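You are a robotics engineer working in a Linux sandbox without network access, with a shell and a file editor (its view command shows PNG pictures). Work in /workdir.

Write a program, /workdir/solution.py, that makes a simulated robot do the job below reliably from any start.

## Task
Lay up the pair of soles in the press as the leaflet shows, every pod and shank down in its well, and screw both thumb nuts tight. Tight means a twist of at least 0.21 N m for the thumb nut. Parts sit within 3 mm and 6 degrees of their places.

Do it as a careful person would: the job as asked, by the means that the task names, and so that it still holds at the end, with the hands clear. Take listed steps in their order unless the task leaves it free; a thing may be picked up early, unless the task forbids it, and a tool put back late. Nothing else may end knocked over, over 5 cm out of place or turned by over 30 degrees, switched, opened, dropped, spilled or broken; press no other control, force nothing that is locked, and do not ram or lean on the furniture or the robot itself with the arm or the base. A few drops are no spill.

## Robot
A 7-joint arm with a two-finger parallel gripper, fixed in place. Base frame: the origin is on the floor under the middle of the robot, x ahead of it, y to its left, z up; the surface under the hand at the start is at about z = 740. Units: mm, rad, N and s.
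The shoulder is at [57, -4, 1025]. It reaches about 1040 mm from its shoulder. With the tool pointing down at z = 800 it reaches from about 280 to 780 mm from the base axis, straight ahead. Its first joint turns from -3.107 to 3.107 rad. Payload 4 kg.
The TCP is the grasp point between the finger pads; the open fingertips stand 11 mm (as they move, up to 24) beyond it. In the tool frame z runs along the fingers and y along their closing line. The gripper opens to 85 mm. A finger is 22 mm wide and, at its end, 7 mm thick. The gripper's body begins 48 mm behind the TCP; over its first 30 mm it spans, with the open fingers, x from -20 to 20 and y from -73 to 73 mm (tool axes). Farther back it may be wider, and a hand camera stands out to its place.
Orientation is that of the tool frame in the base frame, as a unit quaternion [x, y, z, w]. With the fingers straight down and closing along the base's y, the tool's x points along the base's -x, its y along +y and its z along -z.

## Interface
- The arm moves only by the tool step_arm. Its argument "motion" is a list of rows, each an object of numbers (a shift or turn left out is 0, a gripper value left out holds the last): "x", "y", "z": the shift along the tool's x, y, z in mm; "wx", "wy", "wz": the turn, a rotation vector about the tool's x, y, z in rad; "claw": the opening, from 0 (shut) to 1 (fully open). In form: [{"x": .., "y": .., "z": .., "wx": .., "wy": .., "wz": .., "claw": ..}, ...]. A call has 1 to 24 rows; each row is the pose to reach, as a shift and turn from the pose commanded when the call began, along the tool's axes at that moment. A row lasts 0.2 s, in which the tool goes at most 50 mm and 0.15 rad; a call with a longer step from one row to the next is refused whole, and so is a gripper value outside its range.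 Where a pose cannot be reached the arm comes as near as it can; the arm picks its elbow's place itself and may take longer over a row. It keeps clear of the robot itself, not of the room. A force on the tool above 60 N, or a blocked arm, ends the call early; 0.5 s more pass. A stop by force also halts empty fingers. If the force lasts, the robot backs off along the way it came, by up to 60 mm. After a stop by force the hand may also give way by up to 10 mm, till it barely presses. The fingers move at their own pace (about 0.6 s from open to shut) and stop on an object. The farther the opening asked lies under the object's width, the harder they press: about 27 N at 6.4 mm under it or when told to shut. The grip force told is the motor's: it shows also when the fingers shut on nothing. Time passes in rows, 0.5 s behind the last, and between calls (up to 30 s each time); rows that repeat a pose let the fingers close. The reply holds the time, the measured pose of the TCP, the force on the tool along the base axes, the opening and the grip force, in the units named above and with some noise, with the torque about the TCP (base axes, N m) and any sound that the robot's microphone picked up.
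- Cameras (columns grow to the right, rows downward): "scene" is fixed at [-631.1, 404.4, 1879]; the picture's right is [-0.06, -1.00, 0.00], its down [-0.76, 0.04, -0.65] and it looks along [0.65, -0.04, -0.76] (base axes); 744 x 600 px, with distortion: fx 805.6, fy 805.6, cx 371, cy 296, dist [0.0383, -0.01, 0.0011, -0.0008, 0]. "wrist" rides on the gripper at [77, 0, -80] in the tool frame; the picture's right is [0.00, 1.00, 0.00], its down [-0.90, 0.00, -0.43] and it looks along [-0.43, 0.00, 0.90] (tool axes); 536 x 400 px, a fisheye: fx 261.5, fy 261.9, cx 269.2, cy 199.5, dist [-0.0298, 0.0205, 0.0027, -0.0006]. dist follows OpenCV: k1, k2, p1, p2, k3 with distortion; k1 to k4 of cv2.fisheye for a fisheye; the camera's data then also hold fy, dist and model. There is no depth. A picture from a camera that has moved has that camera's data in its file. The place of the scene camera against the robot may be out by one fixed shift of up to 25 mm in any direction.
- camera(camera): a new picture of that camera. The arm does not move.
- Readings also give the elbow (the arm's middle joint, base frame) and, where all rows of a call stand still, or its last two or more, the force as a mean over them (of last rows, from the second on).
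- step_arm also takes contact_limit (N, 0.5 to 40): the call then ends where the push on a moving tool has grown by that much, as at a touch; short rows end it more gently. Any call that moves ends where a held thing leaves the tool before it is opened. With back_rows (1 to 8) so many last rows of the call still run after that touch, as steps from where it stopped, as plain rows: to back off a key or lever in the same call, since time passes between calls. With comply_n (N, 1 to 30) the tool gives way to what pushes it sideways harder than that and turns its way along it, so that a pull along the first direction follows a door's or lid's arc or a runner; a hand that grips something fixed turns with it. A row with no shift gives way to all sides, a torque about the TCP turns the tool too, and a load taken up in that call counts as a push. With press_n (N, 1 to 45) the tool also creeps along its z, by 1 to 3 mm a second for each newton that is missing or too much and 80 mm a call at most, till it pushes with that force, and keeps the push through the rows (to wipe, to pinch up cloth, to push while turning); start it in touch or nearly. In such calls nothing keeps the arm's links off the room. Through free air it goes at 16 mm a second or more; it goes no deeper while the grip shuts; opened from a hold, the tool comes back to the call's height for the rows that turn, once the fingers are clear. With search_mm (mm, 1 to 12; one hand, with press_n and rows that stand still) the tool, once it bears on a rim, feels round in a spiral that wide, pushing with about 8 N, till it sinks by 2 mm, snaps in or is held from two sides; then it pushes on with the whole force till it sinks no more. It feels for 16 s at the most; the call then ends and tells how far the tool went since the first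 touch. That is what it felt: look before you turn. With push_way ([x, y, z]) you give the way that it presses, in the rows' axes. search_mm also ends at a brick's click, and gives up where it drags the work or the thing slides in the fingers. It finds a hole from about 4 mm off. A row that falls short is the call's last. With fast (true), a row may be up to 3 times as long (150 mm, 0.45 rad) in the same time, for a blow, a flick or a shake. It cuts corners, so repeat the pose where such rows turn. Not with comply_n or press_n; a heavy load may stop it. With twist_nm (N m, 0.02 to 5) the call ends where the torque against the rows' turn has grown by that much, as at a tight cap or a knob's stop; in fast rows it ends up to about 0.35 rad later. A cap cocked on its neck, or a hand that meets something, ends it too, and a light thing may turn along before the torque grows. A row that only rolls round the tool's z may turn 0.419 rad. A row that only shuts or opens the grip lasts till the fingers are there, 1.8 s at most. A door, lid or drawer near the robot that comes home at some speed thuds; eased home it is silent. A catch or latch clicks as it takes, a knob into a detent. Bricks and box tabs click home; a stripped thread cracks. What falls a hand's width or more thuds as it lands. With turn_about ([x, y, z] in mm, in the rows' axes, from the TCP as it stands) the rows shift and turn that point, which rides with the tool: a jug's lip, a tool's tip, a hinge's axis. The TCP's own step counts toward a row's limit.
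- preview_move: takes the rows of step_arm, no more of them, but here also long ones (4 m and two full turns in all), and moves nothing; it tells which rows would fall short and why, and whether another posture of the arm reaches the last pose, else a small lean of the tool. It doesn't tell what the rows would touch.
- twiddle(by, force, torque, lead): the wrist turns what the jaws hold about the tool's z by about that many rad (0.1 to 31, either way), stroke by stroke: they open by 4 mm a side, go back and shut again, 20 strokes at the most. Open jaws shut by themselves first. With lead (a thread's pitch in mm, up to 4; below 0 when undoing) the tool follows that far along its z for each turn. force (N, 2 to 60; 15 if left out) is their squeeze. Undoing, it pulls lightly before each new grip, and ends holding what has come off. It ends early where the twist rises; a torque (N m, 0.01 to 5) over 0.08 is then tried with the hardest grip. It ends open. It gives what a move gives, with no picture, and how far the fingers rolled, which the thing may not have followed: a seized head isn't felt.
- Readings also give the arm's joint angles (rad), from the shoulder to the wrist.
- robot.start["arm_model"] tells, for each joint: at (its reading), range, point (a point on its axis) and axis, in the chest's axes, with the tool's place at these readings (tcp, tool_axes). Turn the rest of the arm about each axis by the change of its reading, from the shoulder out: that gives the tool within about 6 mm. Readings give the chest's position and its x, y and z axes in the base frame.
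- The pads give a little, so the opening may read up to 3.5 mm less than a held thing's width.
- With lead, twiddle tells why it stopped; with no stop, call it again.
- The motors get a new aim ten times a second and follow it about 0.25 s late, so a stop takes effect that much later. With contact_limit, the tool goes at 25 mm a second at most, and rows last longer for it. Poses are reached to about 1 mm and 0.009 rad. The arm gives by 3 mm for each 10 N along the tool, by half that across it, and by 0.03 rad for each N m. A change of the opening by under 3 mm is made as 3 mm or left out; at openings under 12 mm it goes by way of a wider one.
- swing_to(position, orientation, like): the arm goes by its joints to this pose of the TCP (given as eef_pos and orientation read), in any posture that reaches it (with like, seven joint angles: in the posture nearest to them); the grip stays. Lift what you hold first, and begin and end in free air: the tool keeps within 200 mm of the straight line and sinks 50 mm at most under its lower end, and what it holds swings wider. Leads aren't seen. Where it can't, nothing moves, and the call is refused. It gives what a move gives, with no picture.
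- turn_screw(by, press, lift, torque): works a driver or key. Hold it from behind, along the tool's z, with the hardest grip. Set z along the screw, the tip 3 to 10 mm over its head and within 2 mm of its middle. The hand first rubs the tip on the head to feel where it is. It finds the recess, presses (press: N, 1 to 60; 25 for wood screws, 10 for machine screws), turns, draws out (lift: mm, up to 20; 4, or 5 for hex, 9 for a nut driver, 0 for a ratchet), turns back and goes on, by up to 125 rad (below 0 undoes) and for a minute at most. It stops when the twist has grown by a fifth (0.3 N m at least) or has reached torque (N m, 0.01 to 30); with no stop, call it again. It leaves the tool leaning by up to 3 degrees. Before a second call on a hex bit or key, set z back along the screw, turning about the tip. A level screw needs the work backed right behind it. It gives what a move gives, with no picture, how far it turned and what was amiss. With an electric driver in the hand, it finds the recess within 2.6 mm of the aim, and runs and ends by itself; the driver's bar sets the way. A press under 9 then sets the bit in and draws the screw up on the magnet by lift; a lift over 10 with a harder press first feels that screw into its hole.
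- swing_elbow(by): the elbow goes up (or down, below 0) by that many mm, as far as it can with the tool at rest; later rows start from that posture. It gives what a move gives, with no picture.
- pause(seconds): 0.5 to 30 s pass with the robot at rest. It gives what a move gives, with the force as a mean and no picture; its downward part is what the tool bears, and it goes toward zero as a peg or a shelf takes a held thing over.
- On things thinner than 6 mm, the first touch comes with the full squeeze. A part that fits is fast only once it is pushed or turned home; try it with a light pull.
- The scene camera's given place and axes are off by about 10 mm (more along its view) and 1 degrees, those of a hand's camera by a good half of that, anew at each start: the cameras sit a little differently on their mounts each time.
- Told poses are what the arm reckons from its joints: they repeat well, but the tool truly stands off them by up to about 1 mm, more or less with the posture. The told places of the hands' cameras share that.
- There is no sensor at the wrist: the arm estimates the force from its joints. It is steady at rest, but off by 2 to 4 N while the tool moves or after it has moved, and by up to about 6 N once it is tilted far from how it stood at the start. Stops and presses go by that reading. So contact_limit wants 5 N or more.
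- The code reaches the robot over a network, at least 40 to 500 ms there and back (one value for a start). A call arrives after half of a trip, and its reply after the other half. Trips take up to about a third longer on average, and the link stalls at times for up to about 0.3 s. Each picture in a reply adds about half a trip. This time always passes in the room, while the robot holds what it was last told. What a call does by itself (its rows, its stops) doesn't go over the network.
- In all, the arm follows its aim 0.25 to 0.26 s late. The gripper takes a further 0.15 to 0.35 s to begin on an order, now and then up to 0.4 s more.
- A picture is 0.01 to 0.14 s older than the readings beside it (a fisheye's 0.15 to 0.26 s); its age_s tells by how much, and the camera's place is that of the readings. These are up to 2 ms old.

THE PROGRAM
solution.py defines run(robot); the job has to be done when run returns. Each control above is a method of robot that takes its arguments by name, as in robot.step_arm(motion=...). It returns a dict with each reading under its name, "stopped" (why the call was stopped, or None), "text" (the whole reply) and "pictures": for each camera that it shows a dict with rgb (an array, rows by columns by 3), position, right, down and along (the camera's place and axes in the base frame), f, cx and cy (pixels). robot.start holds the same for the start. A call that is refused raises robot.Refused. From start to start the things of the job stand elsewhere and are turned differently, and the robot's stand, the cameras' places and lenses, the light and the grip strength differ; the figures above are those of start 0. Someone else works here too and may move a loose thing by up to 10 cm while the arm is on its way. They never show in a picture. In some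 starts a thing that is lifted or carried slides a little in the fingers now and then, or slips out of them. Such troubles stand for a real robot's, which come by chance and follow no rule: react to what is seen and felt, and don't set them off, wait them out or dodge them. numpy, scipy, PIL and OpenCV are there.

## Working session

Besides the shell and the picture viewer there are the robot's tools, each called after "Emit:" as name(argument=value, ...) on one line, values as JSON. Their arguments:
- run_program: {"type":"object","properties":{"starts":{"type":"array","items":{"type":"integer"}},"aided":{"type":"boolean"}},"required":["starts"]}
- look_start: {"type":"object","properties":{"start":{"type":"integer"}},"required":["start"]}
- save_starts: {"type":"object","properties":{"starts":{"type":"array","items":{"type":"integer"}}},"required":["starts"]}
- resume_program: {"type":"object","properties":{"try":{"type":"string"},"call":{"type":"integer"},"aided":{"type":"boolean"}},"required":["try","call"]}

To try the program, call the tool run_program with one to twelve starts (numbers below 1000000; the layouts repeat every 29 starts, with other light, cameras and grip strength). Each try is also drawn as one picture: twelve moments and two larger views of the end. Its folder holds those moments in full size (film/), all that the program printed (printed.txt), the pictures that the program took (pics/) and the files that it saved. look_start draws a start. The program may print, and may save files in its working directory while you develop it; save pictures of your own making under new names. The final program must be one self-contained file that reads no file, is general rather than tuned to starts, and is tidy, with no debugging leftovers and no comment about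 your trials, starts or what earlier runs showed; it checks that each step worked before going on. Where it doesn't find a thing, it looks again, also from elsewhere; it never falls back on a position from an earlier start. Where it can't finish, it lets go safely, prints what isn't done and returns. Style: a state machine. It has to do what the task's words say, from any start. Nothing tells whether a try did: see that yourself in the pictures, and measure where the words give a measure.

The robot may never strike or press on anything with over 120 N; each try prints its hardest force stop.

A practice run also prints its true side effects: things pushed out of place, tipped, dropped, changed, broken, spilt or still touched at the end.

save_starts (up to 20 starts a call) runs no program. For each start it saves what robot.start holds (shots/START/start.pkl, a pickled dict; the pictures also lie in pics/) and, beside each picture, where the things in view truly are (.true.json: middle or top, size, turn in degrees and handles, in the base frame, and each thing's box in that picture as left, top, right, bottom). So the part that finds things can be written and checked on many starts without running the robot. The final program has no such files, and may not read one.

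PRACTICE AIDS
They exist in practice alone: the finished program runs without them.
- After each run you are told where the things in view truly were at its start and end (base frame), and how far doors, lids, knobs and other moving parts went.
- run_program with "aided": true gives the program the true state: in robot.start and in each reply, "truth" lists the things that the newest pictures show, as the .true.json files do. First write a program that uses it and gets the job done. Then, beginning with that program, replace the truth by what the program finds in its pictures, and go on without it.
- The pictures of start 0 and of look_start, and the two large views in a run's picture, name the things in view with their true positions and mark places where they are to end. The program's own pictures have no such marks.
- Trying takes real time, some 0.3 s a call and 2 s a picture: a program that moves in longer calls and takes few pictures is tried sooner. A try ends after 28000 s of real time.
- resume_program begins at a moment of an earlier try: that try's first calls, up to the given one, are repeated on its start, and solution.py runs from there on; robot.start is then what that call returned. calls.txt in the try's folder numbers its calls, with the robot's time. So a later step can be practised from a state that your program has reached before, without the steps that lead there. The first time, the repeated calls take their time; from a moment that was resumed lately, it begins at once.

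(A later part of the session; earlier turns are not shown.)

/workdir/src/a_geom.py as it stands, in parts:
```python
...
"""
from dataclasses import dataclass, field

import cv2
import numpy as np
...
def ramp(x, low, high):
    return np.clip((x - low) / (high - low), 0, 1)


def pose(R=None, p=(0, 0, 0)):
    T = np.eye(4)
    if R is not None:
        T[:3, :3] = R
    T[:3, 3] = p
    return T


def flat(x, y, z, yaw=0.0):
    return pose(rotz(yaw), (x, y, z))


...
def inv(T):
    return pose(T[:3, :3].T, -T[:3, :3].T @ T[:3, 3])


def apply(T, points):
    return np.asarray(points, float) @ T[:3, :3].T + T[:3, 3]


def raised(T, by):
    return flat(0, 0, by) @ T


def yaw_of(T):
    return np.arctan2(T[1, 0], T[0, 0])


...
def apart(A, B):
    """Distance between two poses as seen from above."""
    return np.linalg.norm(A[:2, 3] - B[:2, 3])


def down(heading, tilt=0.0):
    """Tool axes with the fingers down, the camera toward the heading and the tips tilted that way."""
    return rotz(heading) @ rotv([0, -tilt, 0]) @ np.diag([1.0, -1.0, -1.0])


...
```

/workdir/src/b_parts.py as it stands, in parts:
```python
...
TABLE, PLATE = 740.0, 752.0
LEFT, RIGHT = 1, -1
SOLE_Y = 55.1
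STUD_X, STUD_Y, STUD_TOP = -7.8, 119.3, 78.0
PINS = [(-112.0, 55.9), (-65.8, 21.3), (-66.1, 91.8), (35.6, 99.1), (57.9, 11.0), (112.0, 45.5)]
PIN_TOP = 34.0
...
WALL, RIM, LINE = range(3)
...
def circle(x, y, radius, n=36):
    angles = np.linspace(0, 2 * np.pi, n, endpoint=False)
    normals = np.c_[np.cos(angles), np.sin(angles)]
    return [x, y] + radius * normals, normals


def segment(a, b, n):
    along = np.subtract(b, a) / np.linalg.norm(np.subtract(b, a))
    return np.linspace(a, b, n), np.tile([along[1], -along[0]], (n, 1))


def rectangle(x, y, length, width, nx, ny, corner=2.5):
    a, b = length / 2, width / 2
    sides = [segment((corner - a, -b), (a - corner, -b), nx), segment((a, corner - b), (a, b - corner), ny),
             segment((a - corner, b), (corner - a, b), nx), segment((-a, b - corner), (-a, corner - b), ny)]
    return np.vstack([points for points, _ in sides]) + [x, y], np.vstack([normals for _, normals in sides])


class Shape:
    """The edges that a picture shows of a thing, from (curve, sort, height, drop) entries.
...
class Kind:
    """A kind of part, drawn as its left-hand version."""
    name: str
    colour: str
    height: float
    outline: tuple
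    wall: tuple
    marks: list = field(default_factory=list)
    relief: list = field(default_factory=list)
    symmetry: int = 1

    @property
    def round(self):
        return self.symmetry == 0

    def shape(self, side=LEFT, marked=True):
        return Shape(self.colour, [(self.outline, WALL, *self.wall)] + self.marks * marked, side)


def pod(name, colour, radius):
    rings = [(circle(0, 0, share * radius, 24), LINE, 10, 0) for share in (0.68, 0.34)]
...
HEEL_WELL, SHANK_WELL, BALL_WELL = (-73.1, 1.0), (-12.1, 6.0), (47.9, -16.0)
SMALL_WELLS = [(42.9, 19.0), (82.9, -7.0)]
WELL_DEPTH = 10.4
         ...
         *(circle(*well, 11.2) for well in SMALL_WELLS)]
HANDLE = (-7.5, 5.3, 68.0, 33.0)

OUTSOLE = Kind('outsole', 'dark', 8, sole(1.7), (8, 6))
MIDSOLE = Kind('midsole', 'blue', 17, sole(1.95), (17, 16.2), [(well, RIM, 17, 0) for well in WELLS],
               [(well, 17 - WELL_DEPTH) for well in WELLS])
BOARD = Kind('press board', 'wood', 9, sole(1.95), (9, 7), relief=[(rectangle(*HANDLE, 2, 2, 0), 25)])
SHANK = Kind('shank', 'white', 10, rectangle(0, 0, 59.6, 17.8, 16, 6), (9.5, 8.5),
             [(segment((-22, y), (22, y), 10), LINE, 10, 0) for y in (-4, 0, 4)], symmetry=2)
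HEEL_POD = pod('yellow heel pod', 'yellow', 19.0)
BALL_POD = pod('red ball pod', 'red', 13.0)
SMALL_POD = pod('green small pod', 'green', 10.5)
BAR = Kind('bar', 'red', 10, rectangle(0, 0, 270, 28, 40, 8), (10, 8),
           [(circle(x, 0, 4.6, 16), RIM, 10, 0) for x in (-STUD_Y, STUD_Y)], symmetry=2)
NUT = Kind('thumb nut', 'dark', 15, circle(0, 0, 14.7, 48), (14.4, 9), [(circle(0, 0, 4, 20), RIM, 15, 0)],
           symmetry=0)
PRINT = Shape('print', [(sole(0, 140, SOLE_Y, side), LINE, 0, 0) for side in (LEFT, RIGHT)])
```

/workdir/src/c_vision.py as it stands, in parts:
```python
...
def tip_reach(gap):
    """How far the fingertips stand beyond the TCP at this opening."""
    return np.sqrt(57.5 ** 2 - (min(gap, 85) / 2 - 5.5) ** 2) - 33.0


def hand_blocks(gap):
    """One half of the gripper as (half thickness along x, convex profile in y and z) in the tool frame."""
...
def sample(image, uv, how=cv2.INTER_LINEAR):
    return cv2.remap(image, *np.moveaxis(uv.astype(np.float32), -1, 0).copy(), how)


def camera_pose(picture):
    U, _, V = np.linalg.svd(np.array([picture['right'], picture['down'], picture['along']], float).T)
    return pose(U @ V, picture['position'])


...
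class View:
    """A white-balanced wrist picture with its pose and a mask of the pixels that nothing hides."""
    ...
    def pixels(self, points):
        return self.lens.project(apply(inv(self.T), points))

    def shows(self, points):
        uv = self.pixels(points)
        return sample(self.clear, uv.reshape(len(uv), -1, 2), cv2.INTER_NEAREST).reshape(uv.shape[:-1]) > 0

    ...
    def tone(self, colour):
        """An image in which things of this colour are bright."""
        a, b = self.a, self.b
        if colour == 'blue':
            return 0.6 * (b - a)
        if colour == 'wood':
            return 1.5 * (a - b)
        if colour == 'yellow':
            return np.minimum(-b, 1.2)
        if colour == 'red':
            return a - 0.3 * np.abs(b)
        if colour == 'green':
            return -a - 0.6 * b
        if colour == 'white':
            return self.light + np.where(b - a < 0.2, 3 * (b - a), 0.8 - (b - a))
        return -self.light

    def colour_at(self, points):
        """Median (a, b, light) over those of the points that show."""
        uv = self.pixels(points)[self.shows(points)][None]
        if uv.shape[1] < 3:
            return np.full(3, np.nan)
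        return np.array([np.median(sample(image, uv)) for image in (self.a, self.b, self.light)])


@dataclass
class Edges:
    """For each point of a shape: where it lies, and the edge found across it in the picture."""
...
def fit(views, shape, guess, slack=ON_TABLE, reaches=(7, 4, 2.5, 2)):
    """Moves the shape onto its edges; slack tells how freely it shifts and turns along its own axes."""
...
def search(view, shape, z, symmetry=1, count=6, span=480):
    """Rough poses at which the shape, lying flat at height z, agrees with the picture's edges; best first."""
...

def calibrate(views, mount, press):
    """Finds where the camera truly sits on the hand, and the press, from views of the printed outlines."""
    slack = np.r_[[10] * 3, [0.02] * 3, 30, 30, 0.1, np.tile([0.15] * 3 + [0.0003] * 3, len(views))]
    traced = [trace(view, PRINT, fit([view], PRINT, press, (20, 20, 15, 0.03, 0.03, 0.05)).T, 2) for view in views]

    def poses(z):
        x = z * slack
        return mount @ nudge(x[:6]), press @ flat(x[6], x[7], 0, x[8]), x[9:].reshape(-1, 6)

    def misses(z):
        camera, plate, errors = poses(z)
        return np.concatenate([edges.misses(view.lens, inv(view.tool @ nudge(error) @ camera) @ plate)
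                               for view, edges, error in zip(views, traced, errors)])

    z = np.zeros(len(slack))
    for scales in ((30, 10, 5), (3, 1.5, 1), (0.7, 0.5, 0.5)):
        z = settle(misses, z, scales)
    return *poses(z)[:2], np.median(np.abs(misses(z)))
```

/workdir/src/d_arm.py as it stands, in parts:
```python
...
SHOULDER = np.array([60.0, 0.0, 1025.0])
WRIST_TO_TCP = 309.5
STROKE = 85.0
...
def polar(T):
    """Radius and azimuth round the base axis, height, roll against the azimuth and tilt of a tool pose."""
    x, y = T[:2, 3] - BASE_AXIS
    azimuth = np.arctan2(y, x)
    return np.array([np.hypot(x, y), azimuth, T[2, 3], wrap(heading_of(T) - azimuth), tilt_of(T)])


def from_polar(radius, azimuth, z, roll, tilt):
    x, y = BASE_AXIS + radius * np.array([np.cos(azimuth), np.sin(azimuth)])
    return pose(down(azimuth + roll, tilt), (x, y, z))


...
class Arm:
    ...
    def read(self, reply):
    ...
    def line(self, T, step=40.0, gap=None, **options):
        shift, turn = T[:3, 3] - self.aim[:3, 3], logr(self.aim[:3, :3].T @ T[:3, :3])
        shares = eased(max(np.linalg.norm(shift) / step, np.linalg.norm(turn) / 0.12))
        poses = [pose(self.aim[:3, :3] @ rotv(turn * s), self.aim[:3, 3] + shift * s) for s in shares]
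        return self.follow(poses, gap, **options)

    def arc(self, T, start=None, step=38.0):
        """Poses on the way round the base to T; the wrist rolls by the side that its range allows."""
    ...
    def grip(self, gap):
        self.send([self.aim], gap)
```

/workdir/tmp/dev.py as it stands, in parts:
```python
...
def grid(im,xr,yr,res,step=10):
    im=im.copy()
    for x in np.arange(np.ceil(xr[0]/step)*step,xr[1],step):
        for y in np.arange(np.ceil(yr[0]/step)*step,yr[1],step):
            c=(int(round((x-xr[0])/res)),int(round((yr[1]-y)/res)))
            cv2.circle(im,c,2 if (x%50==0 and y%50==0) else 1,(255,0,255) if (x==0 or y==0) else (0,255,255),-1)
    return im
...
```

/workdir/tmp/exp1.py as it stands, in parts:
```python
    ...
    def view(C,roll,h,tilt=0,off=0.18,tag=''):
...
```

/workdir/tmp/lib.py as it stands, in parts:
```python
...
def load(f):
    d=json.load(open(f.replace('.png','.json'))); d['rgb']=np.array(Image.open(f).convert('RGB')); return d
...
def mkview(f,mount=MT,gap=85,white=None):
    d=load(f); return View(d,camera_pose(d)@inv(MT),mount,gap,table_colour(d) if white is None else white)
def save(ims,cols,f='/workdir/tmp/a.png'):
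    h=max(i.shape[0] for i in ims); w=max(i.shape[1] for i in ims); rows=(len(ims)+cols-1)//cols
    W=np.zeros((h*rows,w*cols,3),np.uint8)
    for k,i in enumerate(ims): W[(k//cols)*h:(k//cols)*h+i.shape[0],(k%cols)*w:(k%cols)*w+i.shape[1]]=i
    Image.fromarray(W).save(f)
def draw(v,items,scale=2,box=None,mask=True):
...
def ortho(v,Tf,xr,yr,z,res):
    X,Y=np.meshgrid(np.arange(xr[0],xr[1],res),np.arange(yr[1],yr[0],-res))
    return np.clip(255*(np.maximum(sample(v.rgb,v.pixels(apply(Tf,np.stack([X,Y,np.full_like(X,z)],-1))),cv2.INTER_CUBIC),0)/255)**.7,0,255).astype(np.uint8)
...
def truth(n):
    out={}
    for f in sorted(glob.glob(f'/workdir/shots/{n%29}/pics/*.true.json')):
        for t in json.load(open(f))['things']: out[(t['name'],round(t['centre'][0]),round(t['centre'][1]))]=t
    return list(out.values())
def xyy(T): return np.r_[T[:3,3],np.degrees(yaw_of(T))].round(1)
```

```bash
cd /workdir/tmp && cat >> lib.py <<'E'
def runviews(d):
    c=np.load(d+'/calib.npz'); vs=[]
    for f in sorted(glob.glob(d+'/pics/*wrist.png'))[1:]:
        p=load(f); v=View(p,camera_pose(p)@inv(c['told']),c['mount'],85,c['white']); v.f=f; vs.append(v)
    return c,vs
KINDS_=[OUTSOLE,MIDSOLE,BOARD,SHANK,HEEL_POD,BALL_POD,SMALL_POD,BAR,NUT]
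E
cat > t_find.py <<'E'
from lib import *
rows=[]
for d in sys.argv[1:]:
    s=int(d.split('start')[1]); c,vs=runviews(d); tr=truth(s)
    for v in vs[-5:]:
        for k in KINDS_:
            for side in ((1,-1) if k.symmetry==1 else (1,)):
                sh=k.shape(side,False); t=time.time()
                for g in search(v,sh,TABLE,k.symmetry,8):
                    f=fit([v],sh,g,(30,30,0,0,0,0 if k.round else .5),(5,3,2))
                    if f.match<0.5 or f.seen<0.4: continue
                    P,N=k.outline; P=P*[1,side]; N=N*[1,side]
                    ins=v.colour_at(apply(f.T,np.c_[P-N*4,np.full(len(P),k.wall[0])])); out=v.colour_at(apply(f.T,np.c_[P+N*12,np.zeros(len(P))]))
                    nm={1:'left ',-1:'right '}[side]+k.name if k.symmetry==1 else k.name
                    e=[np.hypot(*(np.array(t['centre'][:2])-f.T[:2,3])) for t in tr if nm in t['name']]
                    rows.append((k.name,min(e) if e else -1,f.match,f.seen,*ins[:2],ins[2]-out[2],*out[:2],np.linalg.norm(v.T[:3,3]-f.T[:3,3]),s,*apply(inv(c['press']),f.T[:3,3])[:2]))
pickle.dump(rows,open('rows.pkl','wb'))
for k in KINDS_:
    R=np.array([r[1:] for r in rows if r[0]==k.name])
    good=(R[:,0]<6)&(R[:,0]>=0) if k not in (BAR,NUT) else R[:,1]>0.75
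    print(k.name,good.sum(),(~good).sum())
    for q in (0,10,50,90,100): print('   good',q,np.percentile(R[good][:,:9],q,axis=0).round(2))
    B=R[~good]; B=B[np.argsort(-B[:,1])][:4]
    for b in B: print('   bad ',b.round(2))
E
time python t_find.py ../runs/007_start*
```

```text
outsole 33 135
   good 0 [  0.16   0.96   0.43  -0.02   0.01  -1.14  -0.01  -0.01 402.38]
   good 10 [  0.51   0.99   0.66  -0.01   0.02  -1.03  -0.    -0.01 414.24]
   good 50 [  1.26   1.     0.99  -0.     0.05  -0.92   0.     0.   489.25]
   good 90 [  3.05   1.     1.     0.01   0.09  -0.73   0.     0.01 619.38]
   good 100 [  3.99   1.     1.     0.02   0.09  -0.65   0.     0.01 639.31]
   bad  [ 325.91    1.      0.43    0.18   -0.23   -0.26   -0.      0.    524.93    3.    177.72 -483.84]
   bad  [ 236.52    0.98    1.      0.17   -0.25   -0.24    0.01   -0.01  507.12    0.     56.96 -432.58]
   bad  [270.36   0.98   0.79   0.18  -0.28  -0.22   0.01  -0.02 509.82   0.    66.95 477.69]
   bad  [ 235.07    0.95    1.      0.16   -0.21   -0.19    0.     -0.01  469.41    0.     57.93 -431.06]
midsole 36 39
   good 0 [  0.15   0.64   0.58  -0.32   0.75  -0.29  -0.01  -0.   418.43]
   good 10 [  0.58   0.85   1.    -0.31   0.84  -0.27  -0.01   0.   424.93]
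   good 50 [  1.27   1.     1.    -0.3    0.92  -0.24  -0.     0.01 511.83]
   good 90 [  2.34   1.     1.    -0.25   0.93  -0.19   0.     0.02 547.58]
   good 100 [  5.14   1.     1.    -0.22   0.96  -0.15   0.01   0.04 709.82]
   bad  [ 356.67    0.66    0.75   -1.11   -0.31   -0.08   -0.62   -0.17  581.62    3.     40.15 -660.87]
   bad  [ 35.42   0.65   0.65  -0.33   0.94  -0.02  -0.29   0.92 689.13   1.   -36.62 292.78]
   bad  [ 366.39    0.65    0.55   -1.03   -0.37   -0.24   -0.49   -0.16  780.26    0.    -14.01 -664.79]
   bad  [ 987.35    0.65    0.54   -1.13   -0.34   -1.59   -0.01    0.01  503.36    3.    -31.26 -660.86]
press board 28 34
   good 0 [  0.28   0.82   0.43   0.13  -0.28  -0.27  -0.    -0.03 413.34]
   good 10 [  0.3    0.87   0.94   0.15  -0.26  -0.24   0.    -0.02 453.43]
   good 50 [  1.55   0.95   1.     0.17  -0.24  -0.2    0.01  -0.01 535.2 ]
   good 90 [  3.17   1.     1.     0.18  -0.21  -0.18   0.02   0.   643.14]
   good 100 [  4.     1.     1.     0.18  -0.19  -0.14   0.02   0.01 652.59]
   bad  [1160.72    0.82    0.51    0.15   -0.3    -0.27   -0.02   -0.03  786.87    1.    -40.67  668.55]
   bad  [177.72   0.73   0.49   0.15  -0.29  -0.11  -0.01  -0.05 787.2    1.   -26.37 669.13]
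   bad  [920.73   0.7    0.77   0.19  -0.29  -0.28   0.01  -0.02 515.45   0.    65.31 490.79]
   bad  [657.62   0.67   0.82   0.03  -0.06  -0.77   0.     0.01 649.53   0.     2.58 225.33]
shank 15 139
   good 0 [  0.44   0.5    1.    -0.04   0.05   0.18  -0.01  -0.01 416.35]
   good 10 [  1.2    0.52   1.    -0.04   0.06   0.19  -0.01  -0.01 427.78]
   good 50 [  2.59   0.8    1.    -0.03   0.07   0.24  -0.    -0.01 446.98]
   good 90 [  4.5    0.99   1.    -0.03   0.08   0.28   0.     0.01 489.61]
   good 100 [  5.7    1.     1.    -0.03   0.08   0.3    0.01   0.01 575.28]
   bad  [ 524.57    0.97    0.66   -0.02    0.07   -0.     -0.03    0.07  573.94    0.    320.44 -225.09]
   bad  [383.67   0.96   0.61   0.15  -0.24   0.13   0.18  -0.28 629.62   4.   -65.38 710.92]
   bad  [ 433.06    0.89    0.86    0.18   -0.27    0.12    0.19   -0.32  745.05    0.   -152.37  855.52]
   bad  [ 291.67    0.88    0.77    0.18   -0.28    0.15    0.2    -0.33  522.05    0.   -168.    712.23]
yellow heel pod 16 1
   good 0 [  0.39   0.72   0.47   0.11  -1.77  -0.22  -0.    -0.02 420.8 ]
   good 10 [  0.5    0.75   0.76   0.12  -1.73  -0.21  -0.    -0.02 425.06]
   good 50 [  1.6    0.86   1.     0.15  -1.46  -0.18  -0.    -0.01 463.47]
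   good 90 [  2.59   1.     1.     0.16  -0.61   0.01   0.01   0.01 542.87]
   good 100 [  3.77   1.     1.     0.17  -0.46   0.07   0.01   0.02 584.57]
   bad  [ 184.92    0.61    1.     -0.29    0.93   -0.04   -0.3     0.93  511.98    0.    -47.5  -298.48]
red ball pod 18 67
   good 0 [  0.23   0.69   0.72   0.23  -0.11  -0.61  -0.42  -0.18 425.94]
   good 10 [  0.62   0.91   1.     0.58  -0.11  -0.58  -0.    -0.01 428.61]
   good 50 [  1.05   1.     1.     0.95  -0.06  -0.53   0.     0.   452.5 ]
   good 90 [  2.34   1.     1.     1.07   0.06  -0.21   0.01   0.01 573.17]
   good 100 [  4.41   1.     1.     1.08   0.09   0.97   0.01   0.01 618.37]
   bad  [ 488.47    0.92    0.72   -1.13   -0.38    0.05   -1.26   -0.42  485.71    3.   -496.07 -342.17]
   bad  [ 360.61    0.89    0.53   -0.14    0.06    0.49   -0.48   -0.12  545.33    0.     68.72 -650.16]
   bad  [ 336.71    0.88    0.47    0.78   -0.12   -0.35    0.     -0.02  556.28    4.   -184.51 -124.14]
   bad  [ 340.42    0.84    0.53   -0.13    0.05    0.39   -0.35   -0.09  541.28    1.     69.44 -643.83]
green small pod 38 82
   good 0 [  0.24   0.92   0.53  -0.94  -0.62  -0.68  -0.01  -0.03 405.9 ]
   good 10 [  0.51   0.96   0.62  -0.9   -0.59  -0.62  -0.01  -0.02 422.79]
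   good 50 [  1.19   1.     1.    -0.82  -0.54  -0.54  -0.01  -0.   451.93]
   good 90 [  2.22   1.     1.    -0.57  -0.35  -0.32  -0.     0.01 553.3 ]
   good 100 [  3.3    1.     1.    -0.23  -0.06   0.15  -0.     0.01 617.59]
   bad  [ 342.44    1.      0.47   -1.43   -0.46   -0.08   -1.19   -0.42  612.97    0.   -421.27 -537.43]
   bad  [ 556.35    0.89    1.     -0.98   -0.37   -0.04   -0.91   -0.35  543.25    4.   -482.75  687.86]
   bad  [ 288.11    0.88    0.72   -1.08   -0.38   -0.11   -0.93   -0.33  508.01    0.   -278.31  139.42]
   bad  [ 312.49    0.86    1.     -1.03   -0.37   -0.07   -0.87   -0.33  627.4     3.   -265.25  689.81]
bar 49 30
   good 0 [ -1.     0.76   0.41   0.61  -0.14  -0.43  -0.02  -0.02 446.45]
   good 10 [ -1.     0.8    0.46   0.62  -0.12  -0.4   -0.    -0.01 454.96]
   good 50 [ -1.     0.87   0.71   0.7   -0.05  -0.32   0.    -0.   474.74]
   good 90 [ -1.     1.     0.95   0.81  -0.02  -0.26   0.01   0.01 540.9 ]
   good 100 [ -1.     1.     1.     0.84  -0.01  -0.24   0.01   0.01 577.27]
   bad  [  -1.      0.74    0.56    0.74   -0.07   -0.34    0.01   -0.01  488.45    0.   -216.48  144.45]
   bad  [  -1.      0.72    1.      0.68   -0.05   -0.35    0.     -0.    461.89    4.   -185.68  -44.9 ]
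   bad  [  -1.      0.71    0.6     0.64   -0.01   -0.32   -0.01    0.01  506.82    3.   -226.76  -13.45]
   bad  [  -1.      0.7     0.64    0.6    -0.01   -0.3     0.      0.    478.82    0.   -214.4    47.6 ]
thumb nut 28 72
   good 0 [ -1.     0.77   0.42  -0.44  -2.05  -1.2   -1.07  -0.4  416.35]
   good 10 [ -1.     0.77   0.58  -0.31  -0.08  -1.16  -0.35  -0.01 424.44]
   good 50 [ -1.     1.     1.    -0.04   0.1   -0.77  -0.     0.   487.34]
   good 90 [ -1.     1.     1.     0.05   0.38  -0.17   0.     0.34 633.17]
   good 100 [ -1.     1.     1.     0.16   1.23  -0.08   0.     0.99 703.55]
   bad  [ -1.     0.75   1.    -0.32   0.97  -0.28  -0.34   0.97 536.18   1.    47.29 331.44]
   bad  [ -1.     0.75   1.    -0.29   0.97  -0.23  -0.35   0.98 548.8    3.   110.65 353.45]
   bad  [ -1.     0.75   0.58  -0.03   0.11  -0.26  -0.03   0.07 506.78   4.   322.72  56.39]
   bad  [  -1.      0.73    1.     -0.33    1.02   -0.33   -0.35    0.99  589.68    3.    169.45 -305.56]
real	0m28.354s
user	0m28.187s
sys	0m0.607s
```

```bash
cd /workdir && python - <<'E'
import re
s=open('src/c_vision.py').read()
s=s.replace('''def calibrate(views''','''def has_colour(view, kind, side, T):
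    """Whether what lies just inside the outline has the colour of this kind of part."""
    points, normals = (array * [1, side] for array in kind.outline)
    a, b, light = np.median(view.colours(apply(T, at_height(points - 4 * normals, kind.wall[0]))), axis=0)
    around = np.median(view.colours(apply(T, at_height(points + 10 * normals, 0)))[:, 2])
    return {'dark': abs(a) < 0.12 and -0.08 < b < 0.3 and light < around - 0.03,
            'white': abs(a) < 0.1 and 0.01 < b < 0.25 and light > around - 0.05,
            'blue': b - a > 0.45,
            'wood': 0.05 < a < 0.32 and -0.45 < b < -0.08,
            'yellow': b < -0.1 and -0.1 < a < -0.45 * b,
            'red': a > 0.14 and abs(b) < 0.6 * a,
            'green': a < -0.1 and b < 0.03}[kind.colour]


def on_table(view, kind, side, T):
    """Whether bare table shows round the outline."""
    points, normals = (array * [1, side] for array in kind.outline)
    around = view.colours(apply(T, at_height(points + 10 * normals, 0)))
    return np.mean(np.hypot(around[:, 0], around[:, 1]) < 0.055) > 0.35


def locate(view, kind, side, guess, least=0.55, reaches=(7, 4, 2.5, 2)):
    """The fit of a part that lies flat near the guess, or None."""
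    found = fit([view], kind.shape(side, marked=False), guess, (30, 30, 0, 0, 0, 0.5 * (not kind.round)), reaches)
    if found.seen >= least and found.match > 0.75 and has_colour(view, kind, side, found.T):
        return found
    return None


def spot(view, kind, side, span=480):
    """The fits of all parts of a kind that lie on the table in this view, best first."""
    least = 0.65 if kind.sided else 0.88
    fits = [locate(view, kind, side, guess, least, (5, 3, 2))
            for guess in search(view, kind.shape(side, marked=False), TABLE, kind.symmetry, 4 if kind.sided else 12, span)]
    fits = sorted((f for f in fits if f and on_table(view, kind, side, f.T)), key=lambda f: -f.match)
    return [f for k, f in enumerate(fits) if all(apart(f.T, better.T) > kind.size for better in fits[:k])]


def calibrate(views''')
a=s.index('    def colour_at'); b=s.index('@dataclass\nclass Edges')
s=s[:a]+'''    def colours(self, points):
        """(a, b, light) at those of the points that show; one row of NaN if none does."""
        uv = self.pixels(points)[self.shows(points)][None]
        if uv.size == 0:
            return np.full((1, 3), np.nan)
        return np.column_stack([sample(image, uv)[0] for image in (self.a, self.b, self.light)])


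'''+s[b:]
open('src/c_vision.py','w').write(s)
s=open('src/a_geom.py').read()
s=s.replace('''def raised(''','''def at_height(points, z):
    return np.c_[points, np.full(len(points), z)]


def raised(''')
open('src/a_geom.py','w').write(s)
s=open('src/b_parts.py').read()
s=s.replace('''    def shape(self''','''    @property
    def sided(self):
        return self.symmetry == 1

    @property
    def size(self):
        return np.abs(self.outline[0]).max()

    def shape(self''')
s=s.rstrip()+'''
STOCK = {OUTSOLE: 1, MIDSOLE: 1, BOARD: 1, BAR: 1, SHANK: 2, HEEL_POD: 2, BALL_POD: 2, SMALL_POD: 4, NUT: 2}


@dataclass(eq=False)
class Part:
    kind: Kind
    side: int
    T: np.ndarray
    range: float = np.inf
    missed: bool = False


@dataclass
class Step:
    """One part to put in, and its place in the press frame."""
    kind: Kind
    side: int
    place: np.ndarray

    def __str__(self):
        return self.kind.name if self.kind is BAR else f'{self.kind.name} ({"left" if self.side == LEFT else "right"})'


def leaflet_steps():
    def pair(kind, z, x=0.0, y=0.0):
        return [Step(kind, side, flat(x, side * (SOLE_Y + y), z)) for side in (LEFT, RIGHT)]

    stack = OUTSOLE.height + MIDSOLE.height
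    floor = stack - WELL_DEPTH
    return [*pair(OUTSOLE, 0), *pair(MIDSOLE, OUTSOLE.height),
            *pair(SHANK, floor, *SHANK_WELL), *pair(HEEL_POD, floor, *HEEL_WELL),
            *pair(SMALL_POD, floor, *SMALL_WELLS[0]), *pair(SMALL_POD, floor, *SMALL_WELLS[1]),
            *pair(BALL_POD, floor, *BALL_WELL), *pair(BOARD, stack),
            Step(BAR, LEFT, flat(STUD_X, 0, stack + HANDLE_TOP, np.pi / 2)),
            *pair(NUT, stack + HANDLE_TOP + BAR.height, STUD_X, STUD_Y - SOLE_Y)]


'''
s=s.replace("HANDLE = (-7.5, 5.3, 68.0, 33.0)","HANDLE, HANDLE_TOP = (-7.5, 5.3, 68.0, 33.0), 25.0").replace("2, 2, 0), 25)]","2, 2, 0), HANDLE_TOP)]")
open('src/b_parts.py','w').write(s)
E
cat > tmp/t_spot.py <<'E'
from lib import *
for d in sys.argv[1:]:
    s=int(d.split('start')[1]); c,vs=runviews(d); tr=truth(s); t=time.time()
    for k in KINDS_:
        for side in ((1,-1) if k.sided else (1,)):
            cl=[]
            for v in vs[-5:]:
                for f in spot(v,k,side):
                    for q in cl:
                        if apart(q[0].T,f.T)<12: q.append(f); break
                    else: cl.append([f])
            if len(cl)!=STOCK[k] or min(map(len,cl))<2: print(s,k.name,side,[(apply(inv(c['press']),q[0].T[:3,3])[:2].round().tolist(),[round(float(f.match),2) for f in q]) for q in cl])
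    print(time.time()-t)
E
cd tmp; python t_spot.py ../runs/007_start*
```

```text
0 shank 1 [([-106.0, -532.0], [0.8]), ([-130.0, 425.0], [0.95])]
0 yellow heel pod 1 [([-209.0, 352.0], [0.94, 0.86, 0.97])]
0 red ball pod 1 [([-168.0, -380.0], [1.0, 1.0, 1.0]), ([-189.0, 235.0], [1.0])]
0 green small pod 1 [([-182.0, -294.0], [1.0, 1.0]), ([-164.0, -247.0], [1.0]), ([-187.0, 413.0], [1.0, 0.94, 1.0]), ([-205.0, 533.0], [1.0, 1.0])]
0 bar 1 [([-212.0, 13.0], [1.0])]
0 thumb nut 1 [([-113.0, -172.0], [1.0]), ([-168.0, 187.0], [0.98])]
6.506437301635742
1 shank 1 [([-207.0, -445.0], [1.0]), ([-177.0, 320.0], [0.77, 1.0, 0.86])]
1 yellow heel pod 1 [([-173.0, -238.0], [0.78])]
1 red ball pod 1 [([-137.0, -374.0], [1.0, 1.0, 0.94]), ([-242.0, 194.0], [0.83])]
1 bar 1 [([-189.0, -18.0], [1.0])]
1 thumb nut 1 [([-207.0, -389.0], [1.0]), ([-183.0, 179.0], [1.0])]
5.781275987625122
3 shank 1 [([-21.0, 512.0], [0.86])]
3 yellow heel pod 1 [([-125.0, -493.0], [0.94, 0.94]), ([-184.0, 325.0], [0.86])]
3 green small pod 1 [([-133.0, -240.0], [1.0, 1.0]), ([-161.0, -139.0], [1.0]), ([-167.0, 395.0], [1.0, 0.94, 1.0]), ([-218.0, 229.0], [1.0])]
3 bar 1 [([-226.0, -45.0], [1.0]), ([-226.0, -21.0], [0.8])]
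3 thumb nut 1 [([-101.0, -380.0], [1.0, 1.0, 0.98]), ([-203.0, 170.0], [1.0])]
5.959154844284058
4 shank 1 [([-163.0, -328.0], [0.86]), ([-189.0, 350.0], [0.98]), ([338.0, 170.0], [0.82])]
4 yellow heel pod 1 [([-208.0, -255.0], [0.81, 0.81, 0.81]), ([-173.0, 511.0], [1.0])]
4 red ball pod 1 [([-201.0, -460.0], [1.0]), ([-125.0, 446.0], [1.0, 1.0, 1.0])]
4 green small pod 1 [([-142.0, -399.0], [1.0]), ([-135.0, -109.0], [0.97, 0.92]), ([-231.0, 0.0], [0.94, 1.0, 1.0]), ([-210.0, 204.0], [1.0])]
4 bar 1 [([-186.0, -25.0], [0.85]), ([-187.0, 1.0], [1.0])]
5.538637161254883
```

```bash
cd /workdir/tmp && cat > t_v.py <<'E'
from lib import *
ims=[]
for s in (1,3,4):
    c,vs=runviews(f'../runs/007_start{s}'); tr=truth(s)
    for t in tr:
        k=HEEL_POD if 'yellow' in t['name'] else SHANK if 'shank' in t['name'] else None
        if not k: continue
        T=flat(*t['centre'][:2],740,np.radians(t['yaw']+90))
        for v in vs[-5:]:
            f=fit([v],k.shape(1,False),T,(3,3,0,0,0,.05),(3,2))
            if f.seen<0.9 or f.match>0.85: continue
            u=v.pixels(T[:3,3]); im=draw(v,[(k.shape(1,False),f.T)],5,(max(u[0]-26,0),max(u[1]-26,0),u[0]+26,u[1]+26)).copy()
            cv2.putText(im,f'{s} {f.match:.2f}',(5,20),0,.6,(0,0,0),2); ims.append(im)
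save(ims[:18],6)
E
python t_v.py
```

```text
(no output)
```

View /workdir/tmp/a.png

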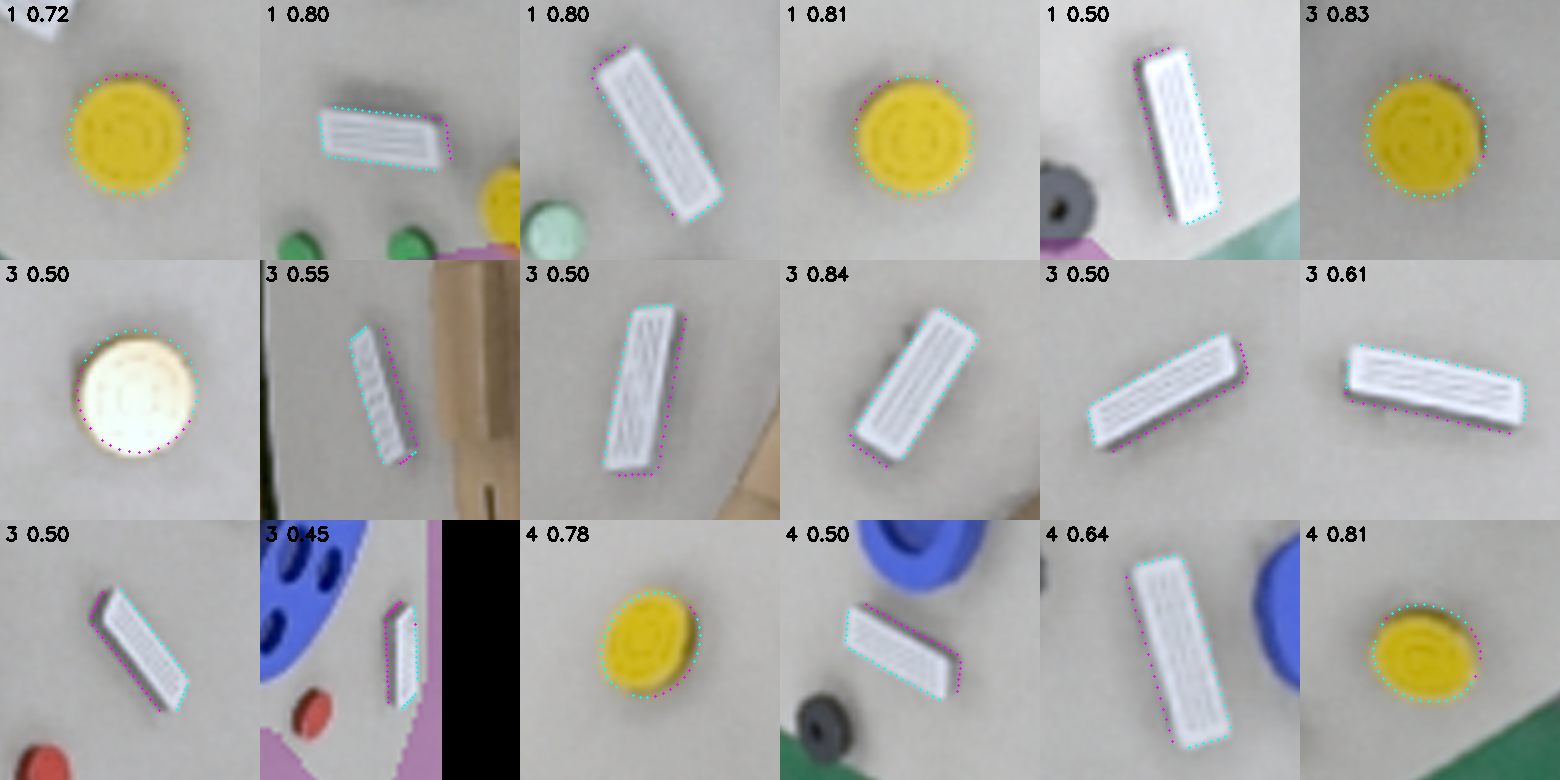

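```bash
cd /workdir && sed -i 's/return np.minimum(-b, 1.2)/return 1.5 * (1 - np.exp(b))/' src/c_vision.py && sed -i "s/rectangle(0, 0, 59.6, 17.8, 16, 6), (9.5, 8.5)/rectangle(0, 0, 59.6, 17.8, 16, 6), (10, 0)/" src/b_parts.py && cd tmp && python t_v.py
```

```text
(no output)
```

View /workdir/tmp/a.png

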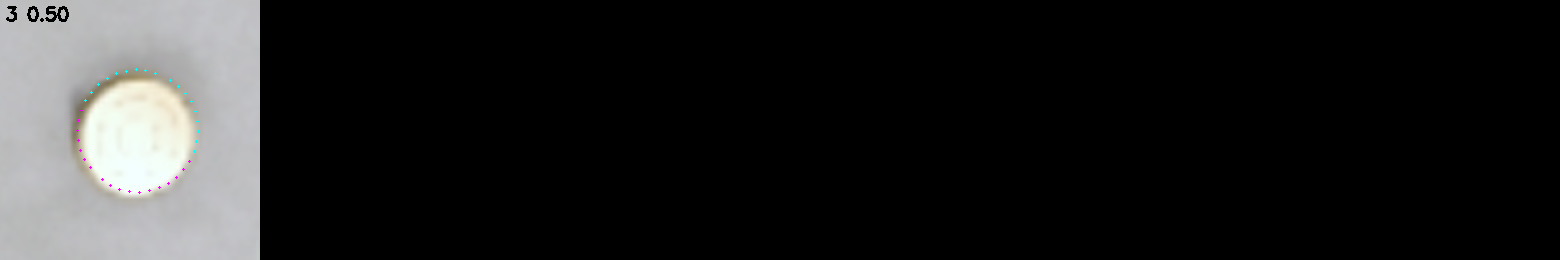

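```bash
cd /workdir/tmp && cat > t_leaf.py <<'E'
from lib import *
ims=[]
def sceneortho(s,z=740):
    d=load(f'../shots/{s}/pics/000_scene.png'); T=camera_pose(d)
    X,Y=np.meshgrid(np.arange(1200,-150,-4.),np.arange(1100,-750,-4.),indexing='ij')
    P=apply(inv(T),np.stack([X,Y,np.full_like(X,z)],-1)).reshape(-1,3)
    K=np.array([[d['f'],0,d['cx']],[0,d['fy'],d['cy']],[0,0,1]])
    uv=cv2.projectPoints(P,np.zeros(3),np.zeros(3),K,np.array(d['dist']))[0].reshape(*X.shape,2)
    return sample(d['rgb'],uv)
for s in (0,1,3,4):
    c,vs=runviews(f'../runs/007_start{s}'); v=vs[-3]
    Tf=c['press']@flat(0,0,0,-np.pi/2)
    im=ortho(v,Tf,(-750,750),(-150,450),-12,2.).copy()
    for x in (0,135,200,300): cv2.line(im,(0,(450-x)//2),(750,(450-x)//2),(255,0,0),1)
    for y in range(-600,601,200): cv2.line(im,((750+y)//2,0),((750+y)//2,300),(255,0,0),1)
    ims.append(im)
for s in (2,8,13,21):
    for f in sorted(glob.glob(f'/workdir/runs/006_start{s}/pics/*wrist.png'))[3:5]:
        v=mkview(f); F=fit([v],PRINT,search(v,PRINT,PLATE)[0],(20,20,15,.03,.03,.1))
        if F.match>.95: b=(v,F.T)
    v,T=b; Tf=flat(*T[:2,3],752,yaw_of(T)-np.pi/2)
    im=ortho(v,Tf,(-750,750),(-150,450),-12,2.).copy()
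    for x in (0,135,200,300): cv2.line(im,(0,(450-x)//2),(750,(450-x)//2),(255,0,0),1)
    for y in range(-600,601,200): cv2.line(im,((750+y)//2,0),((750+y)//2,300),(255,0,0),1)
    ims.append(im)
save(ims,2)
E
python t_leaf.py
```

```text
(no output)
```

View /workdir/tmp/a.png

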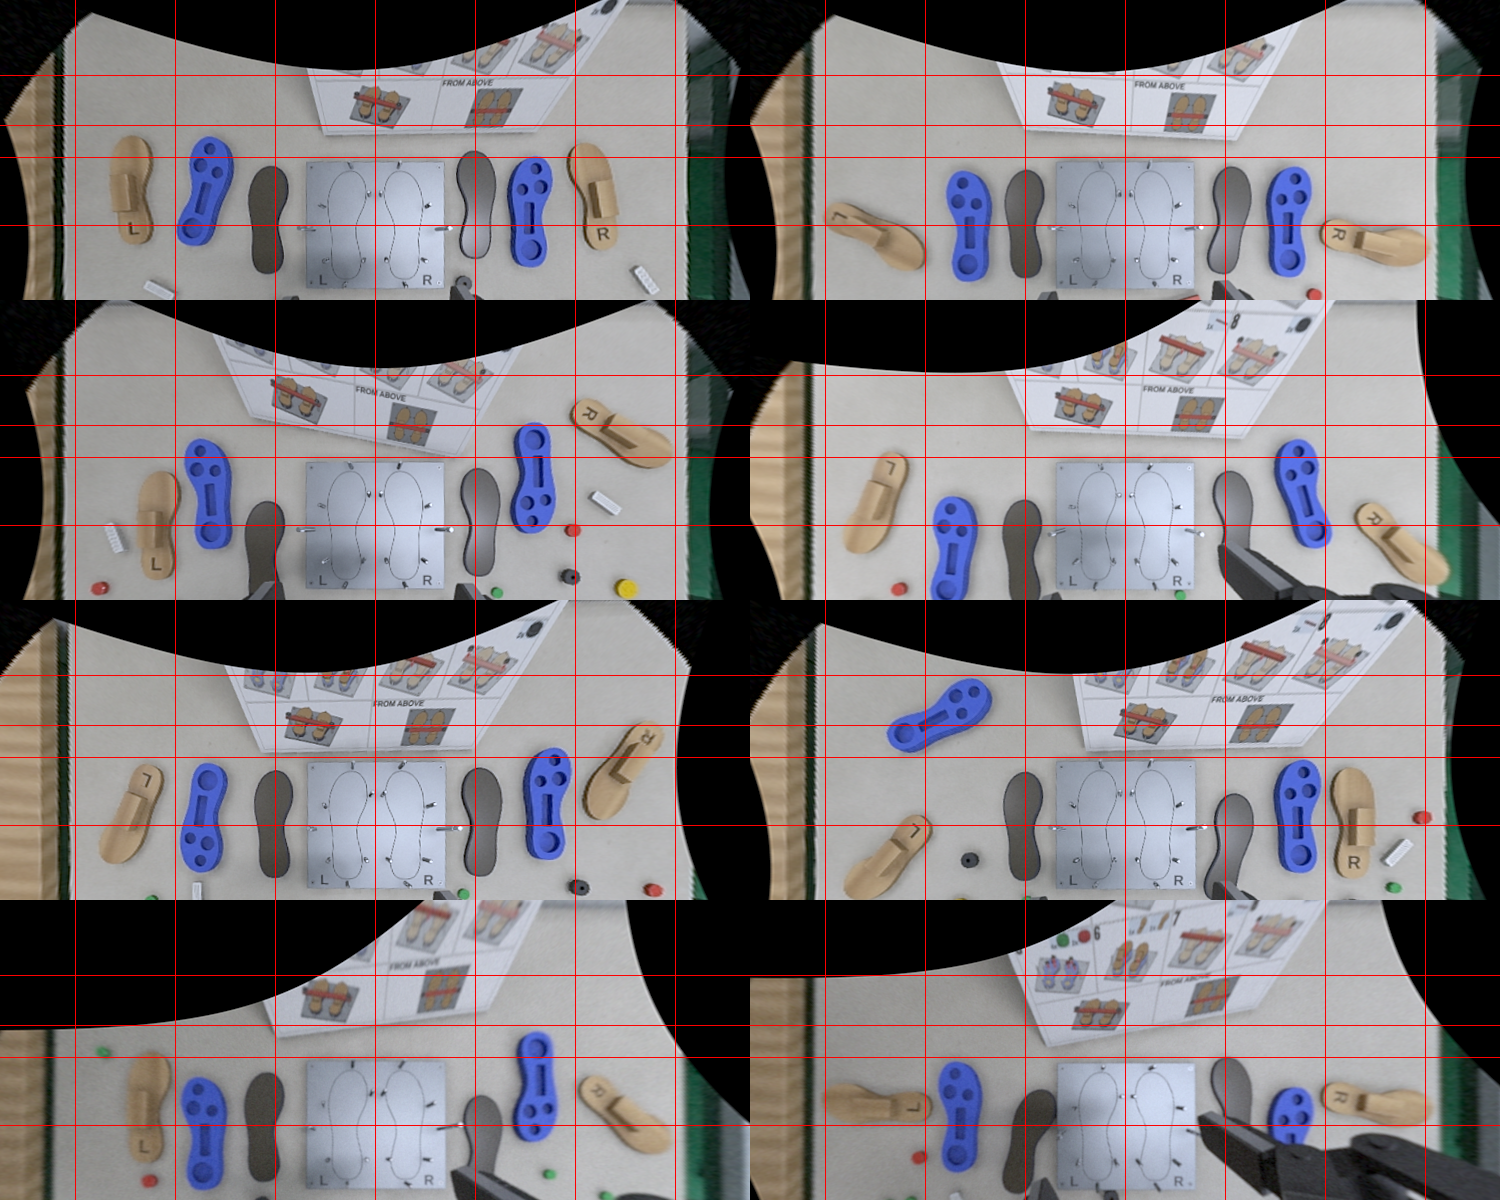

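```bash
cd /workdir && cat > src/e_plan.py <<'E'
# ---------------------------------------------------------------- planning

SHUT_BY = 7.0


@dataclass(eq=False)
class Grip:
    """The tool's pose in a part's frame, the width between the pads and the opening to come in with.

    A final grip suits putting the part into the press; the others only serve to bring it nearer.
    """
    T: np.ndarray
    width: float
    opening: float
    final: bool
    cost: float


def make_grips(x, y, z, headings, tilts, width, final=False, cost=0.0):
    """Grips whose pads are centred on (x, y), with their lowest corner at height z."""
    tip = tip_reach(width)
    for heading in headings:
        for tilt in tilts:
            R = down(heading, tilt)
            middle = R @ [-11 * np.sign(tilt) * ramp(abs(tilt), 0.18, 0.8), 0, tip]
            T = pose(R, (x - middle[0], y - middle[1], z - R[2, 2] * tip + 11 * abs(R[2, 0])))
            for room, extra in ((14, 0.0), (7, 0.5)):
                yield Grip(T, width, min(width + room, STROKE), final, cost + extra + 2 * abs(tilt))


@cache
def grips(kind, side):
    both, across = (0, np.pi), (np.pi / 2, -np.pi / 2)
    tilts = np.radians([-20, -10, 0, 10, 20, 30, 40, 50, 58])
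    if kind.round:
        around, width = np.radians(np.arange(0, 360, 15)), 2 * kind.size
        found = [*make_grips(0, 0, 0, around, [], width),
                 *make_grips(0, 0, 6.5 if kind is NUT else 4.0, around, [0], width, final=True),
                 *make_grips(0, 0, 1.5, around, tilts, width)]
    elif kind is SHANK:
        found = [*make_grips(0, 0, 4.0, both, [0], 18, final=True),
                 *make_grips(0, 0, 1.5, both, tilts, 18), *make_grips(0, 0, 1.5, across, tilts, 60)]
    elif kind is BAR:
        found = [*make_grips(24, 0, 2.0, [0], [0], 28, final=True), *make_grips(-24, 0, 2.0, [np.pi], [0], 28, final=True),
                 *make_grips(0, 0, 1.5, both, tilts, 28)]
    elif kind is BOARD:
        x, y, length, width = HANDLE
        found = [*make_grips(x + 6, side * y, 12, both, [0], width, final=True),
                 *make_grips(x + 6, side * y, 10.5, both, tilts, width),
                 *make_grips(x, side * y, 10.5, across, tilts, length, cost=0.3)]
    else:
        z = 1.5 if kind is OUTSOLE else 4.0
        found = [*make_grips(-22, side * 5.8, z, [0], [0.18], 52, final=True),
                 *make_grips(-15, side * 6.4, 1.5, both, tilts, 52)]
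        if kind is MIDSOLE:
            for turn in np.radians(np.arange(-60, 61, 20)):
                x, y = np.array(HEEL_WELL) - 26 * np.array([np.cos(turn), np.sin(turn)])
                headings = side * turn + np.array(across)
                found += make_grips(x, side * y, 8.5, headings, tilts, 13, cost=3.0)
    return found


@cache
def hand_points(gap):
    """Points all over the gripper, its camera and the wrist, in the tool frame."""
    points = []
    for half, profile in hand_blocks(gap):
        rim = np.linspace(profile, np.roll(profile, 1, axis=0), 7).reshape(-1, 2)
        points += [(x, side * y, z) for x in np.linspace(-half, half, 6) for y, z in rim for side in (1, -1)]
    points += [(x, y, z) for x, y in circle(0, 0, 47, 30)[0] for z in range(-260, -79, 20)]
    points += [(x, y, z) for x in range(45, 106, 6) for y in range(-30, 31, 6) for z in (-64, -120)]
    return np.array(points)


def body_points(kind, side):
    """Points all over a part's underside, in its own frame."""
    return at_height(np.vstack([kind.outline[0] * [1, side] * share for share in (1, 0.7, 0.35)]), 0)


def in_reach(T):
    wrists = apply(T, [0, 0, -WRIST_TO_TCP]) + [[0, 0, 0], [0, 0, 100]]
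    return all(255 < np.linalg.norm(wrist - SHOULDER) < 718 for wrist in wrists)


def awkwardness(T):
    roll = abs(polar(T)[3])
    return 0.3 * roll + 1.5 * ramp(roll, 2.5, 3.0)


class Terrain:
    """Heights of all that stands on the table, grown sideways by a margin, on a millimetre grid."""
    CORNER, SIZE = np.array([-500, -900]), (1800, 1050)

    def __init__(self, press, leaflet, parts, margin):
        self.to_press = inv(press)
        self.heights = np.full(self.SIZE, TABLE, np.float32)
        self.paint(press, rectangle(0, 0, 250, 276, 2, 2, 0), 0)
        for k in range(10):
            self.paint(leaflet, rectangle(140 + 7.5 * k, 0, 300 - 15 * k, LEAFLET_WIDTH + 20, 2, 2, 0), 32 * (k + 1))
        for part in sorted(parts, key=lambda part: part.T[2, 3]):
            for curve, height in [(part.kind.outline, part.kind.height), *part.kind.relief]:
                self.paint(part.T, curve, height, part.side)
        for side in (LEFT, RIGHT):
            for pin in PINS:
                self.paint(press, circle(*pin, 3.8, 12), PIN_TOP, side)
            self.paint(press, circle(STUD_X, STUD_Y, 4.2, 12), STUD_TOP, side)
        self.heights = cv2.dilate(self.heights, cv2.getStructuringElement(cv2.MORPH_ELLIPSE, (2 * margin + 1,) * 2))

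    def cells(self, points):
        return (apply(self.to_press, points)[:, :2] - self.CORNER).round().astype(np.int32)

    def paint(self, T, curve, height, side=LEFT):
        rim = apply(T, at_height(curve[0] * [1, side], height))
        cv2.fillPoly(self.heights, [self.cells(rim)], float(rim[:, 2].max()))

    def headroom(self, T, points):
        """How far the lowest of these points, placed at T, lies above what is under it."""
        placed = apply(T, points)
        x, y = np.clip(self.cells(placed), 0, np.array(self.SIZE[::-1]) - 1).T
        return (placed[:, 2] - self.heights[y, x]).min()


class Planner:
    """Chooses grips and places at which the arm reaches and the hand touches nothing."""

    def __init__(self, press, leaflet, parts):
        self.tight, self.roomy = (Terrain(press, leaflet, parts, margin) for margin in (2, 5))

    def cost(self, tool, opening):
        points = hand_points(round(opening))
        if not in_reach(tool) or self.tight.headroom(tool, points) < 0.2:
            return np.inf
        return awkwardness(tool) + (self.roomy.headroom(tool, points) < 0.2)

    def ranked(self, kind, side, T, final):
        """The usable grips on a part at T, the best first."""
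        costs = {grip: grip.cost + self.cost(T @ grip.T, grip.opening) for grip in grips(kind, side) if grip.final == final}
        return sorted((grip for grip in costs if costs[grip] < np.inf), key=costs.get)


def route(terrain, arm, T, points, headroom=14.0):
    """Poses that lead up, across and down to T, as low as the terrain lets these points of the hand pass."""
    a, b = polar(arm.aim), polar(T)
    ways = [[T], [from_polar(min(a[0], b[0]), a[1], *b[2:]), T], [from_polar(min(a[0], b[0]), b[1], *a[2:]), T]]

    def lowest(way):
        poses = [P for start, end in zip([None, *way], way) for P in arm.arc(end, start, step=8)]
        return max(P[2, 3] + headroom - terrain.headroom(P, points) for P in poses)

    heights = [lowest(way) for way in ways]
    best = int(np.argmin(np.add(heights, [0, 60, 60])))
    stops = [raised(P, max(heights[best] - P[2, 3], 0)) for P in [arm.aim, *ways[best]]]
    poses, here = [], None
    for stop in [*stops, T]:
        if not np.allclose(stop, arm.aim if here is None else here, atol=1e-3):
            poses += arm.arc(stop, here)
            here = stop
    return poses


E
python - <<'E'
s=open('/workdir/src/a_geom.py').read()
s=s.replace("from dataclasses import dataclass, field\n","from dataclasses import dataclass, field\nfrom functools import cache\n")
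open('/workdir/src/a_geom.py','w').write(s)
s=open('/workdir/src/b_parts.py').read()
s=s.replace("STOCK =","LEAFLET_WIDTH = 430.0\nLEAFLET_FOOT = Shape('white', [(segment((0, LEAFLET_WIDTH / 2), (0, -LEAFLET_WIDTH / 2), 44), WALL, 0, 0)])\nSTOCK =")
open('/workdir/src/b_parts.py','w').write(s)
s=open('/workdir/src/c_vision.py').read()
s=s.replace("return 1.5 * (1 - np.exp(b))","return 1.5 * (1 - np.exp(b)) + 0.4 * self.light").replace("return a - 0.3 * np.abs(b)","return a - 0.3 * np.abs(b) + 0.3 * self.light").replace("return -a - 0.6 * b","return -a - 0.6 * b + 0.3 * self.light")
open('/workdir/src/c_vision.py','w').write(s)
s=open('/workdir/src/e_plan.py').read()
s=s.replace("""[*make_grips(0, 0, 0, around, [], width),
                 *make""","[*make")
open('/workdir/src/e_plan.py','w').write(s)
E
cd tmp; cat > t_leaf2.py <<'E'
from lib import *
for s in (0,1,3,4):
    c,vs=runviews(f'../runs/007_start{s}')
    for v in vs[-4:-1]:
        g=[inv(c['press'])@T for T in search(v,LEAFLET_FOOT,TABLE,1,40)]
        print(s,[(k,xyy(T)[[0,1,3]].tolist()) for k,T in enumerate(g) if 128<T[0,3]<300 and abs(yaw_of(T))<.45][:3])
E
python t_leaf2.py
```

```text
0 [(0, [185.9, -111.3, 1.4]), (9, [185.8, -77.3, 1.4]), (10, [186.0, -145.2, 1.4])]
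0 [(0, [184.9, -108.6, 1.4]), (4, [182.0, -77.5, 1.4]), (5, [185.0, -142.6, 1.4])]
0 [(8, [185.0, -112.2, 1.4]), (13, [184.9, -78.2, 1.4]), (14, [185.1, -146.1, 1.4])]
1 [(0, [180.2, -6.9, -3.1]), (7, [183.0, 29.9, -3.1]), (9, [180.3, -40.8, -3.1])]
1 [(0, [181.6, 3.8, -3.1]), (2, [178.8, -33.0, -3.1]), (9, [184.4, 40.6, -3.1])]
1 [(0, [180.4, -3.0, -3.1]), (7, [177.6, -34.1, -3.1]), (13, [183.2, 39.4, -3.1])]
3 [(1, [176.2, 45.2, -10.8]), (9, [172.2, 21.2, -10.8]), (17, [184.2, 77.2, -10.8])]
3 [(0, [174.6, 33.4, -10.8]), (3, [178.6, 61.4, -10.8]), (4, [286.6, 53.4, -10.8])]
3 [(1, [175.1, 30.8, -10.8]), (13, [171.1, 6.8, -10.8]), (18, [179.1, 58.8, -10.8])]
4 [(9, [184.3, -23.5, -1.6]), (13, [184.1, 4.5, -1.6]), (16, [180.4, -47.5, -3.1])]
4 [(0, [181.8, -21.3, -1.6]), (1, [285.7, -4.8, -1.6]), (2, [282.0, -64.8, -1.6])]
4 [(9, [181.3, -34.4, -1.6]), (13, [181.4, -58.4, -1.6]), (16, [185.2, -6.4, -1.6])]
```

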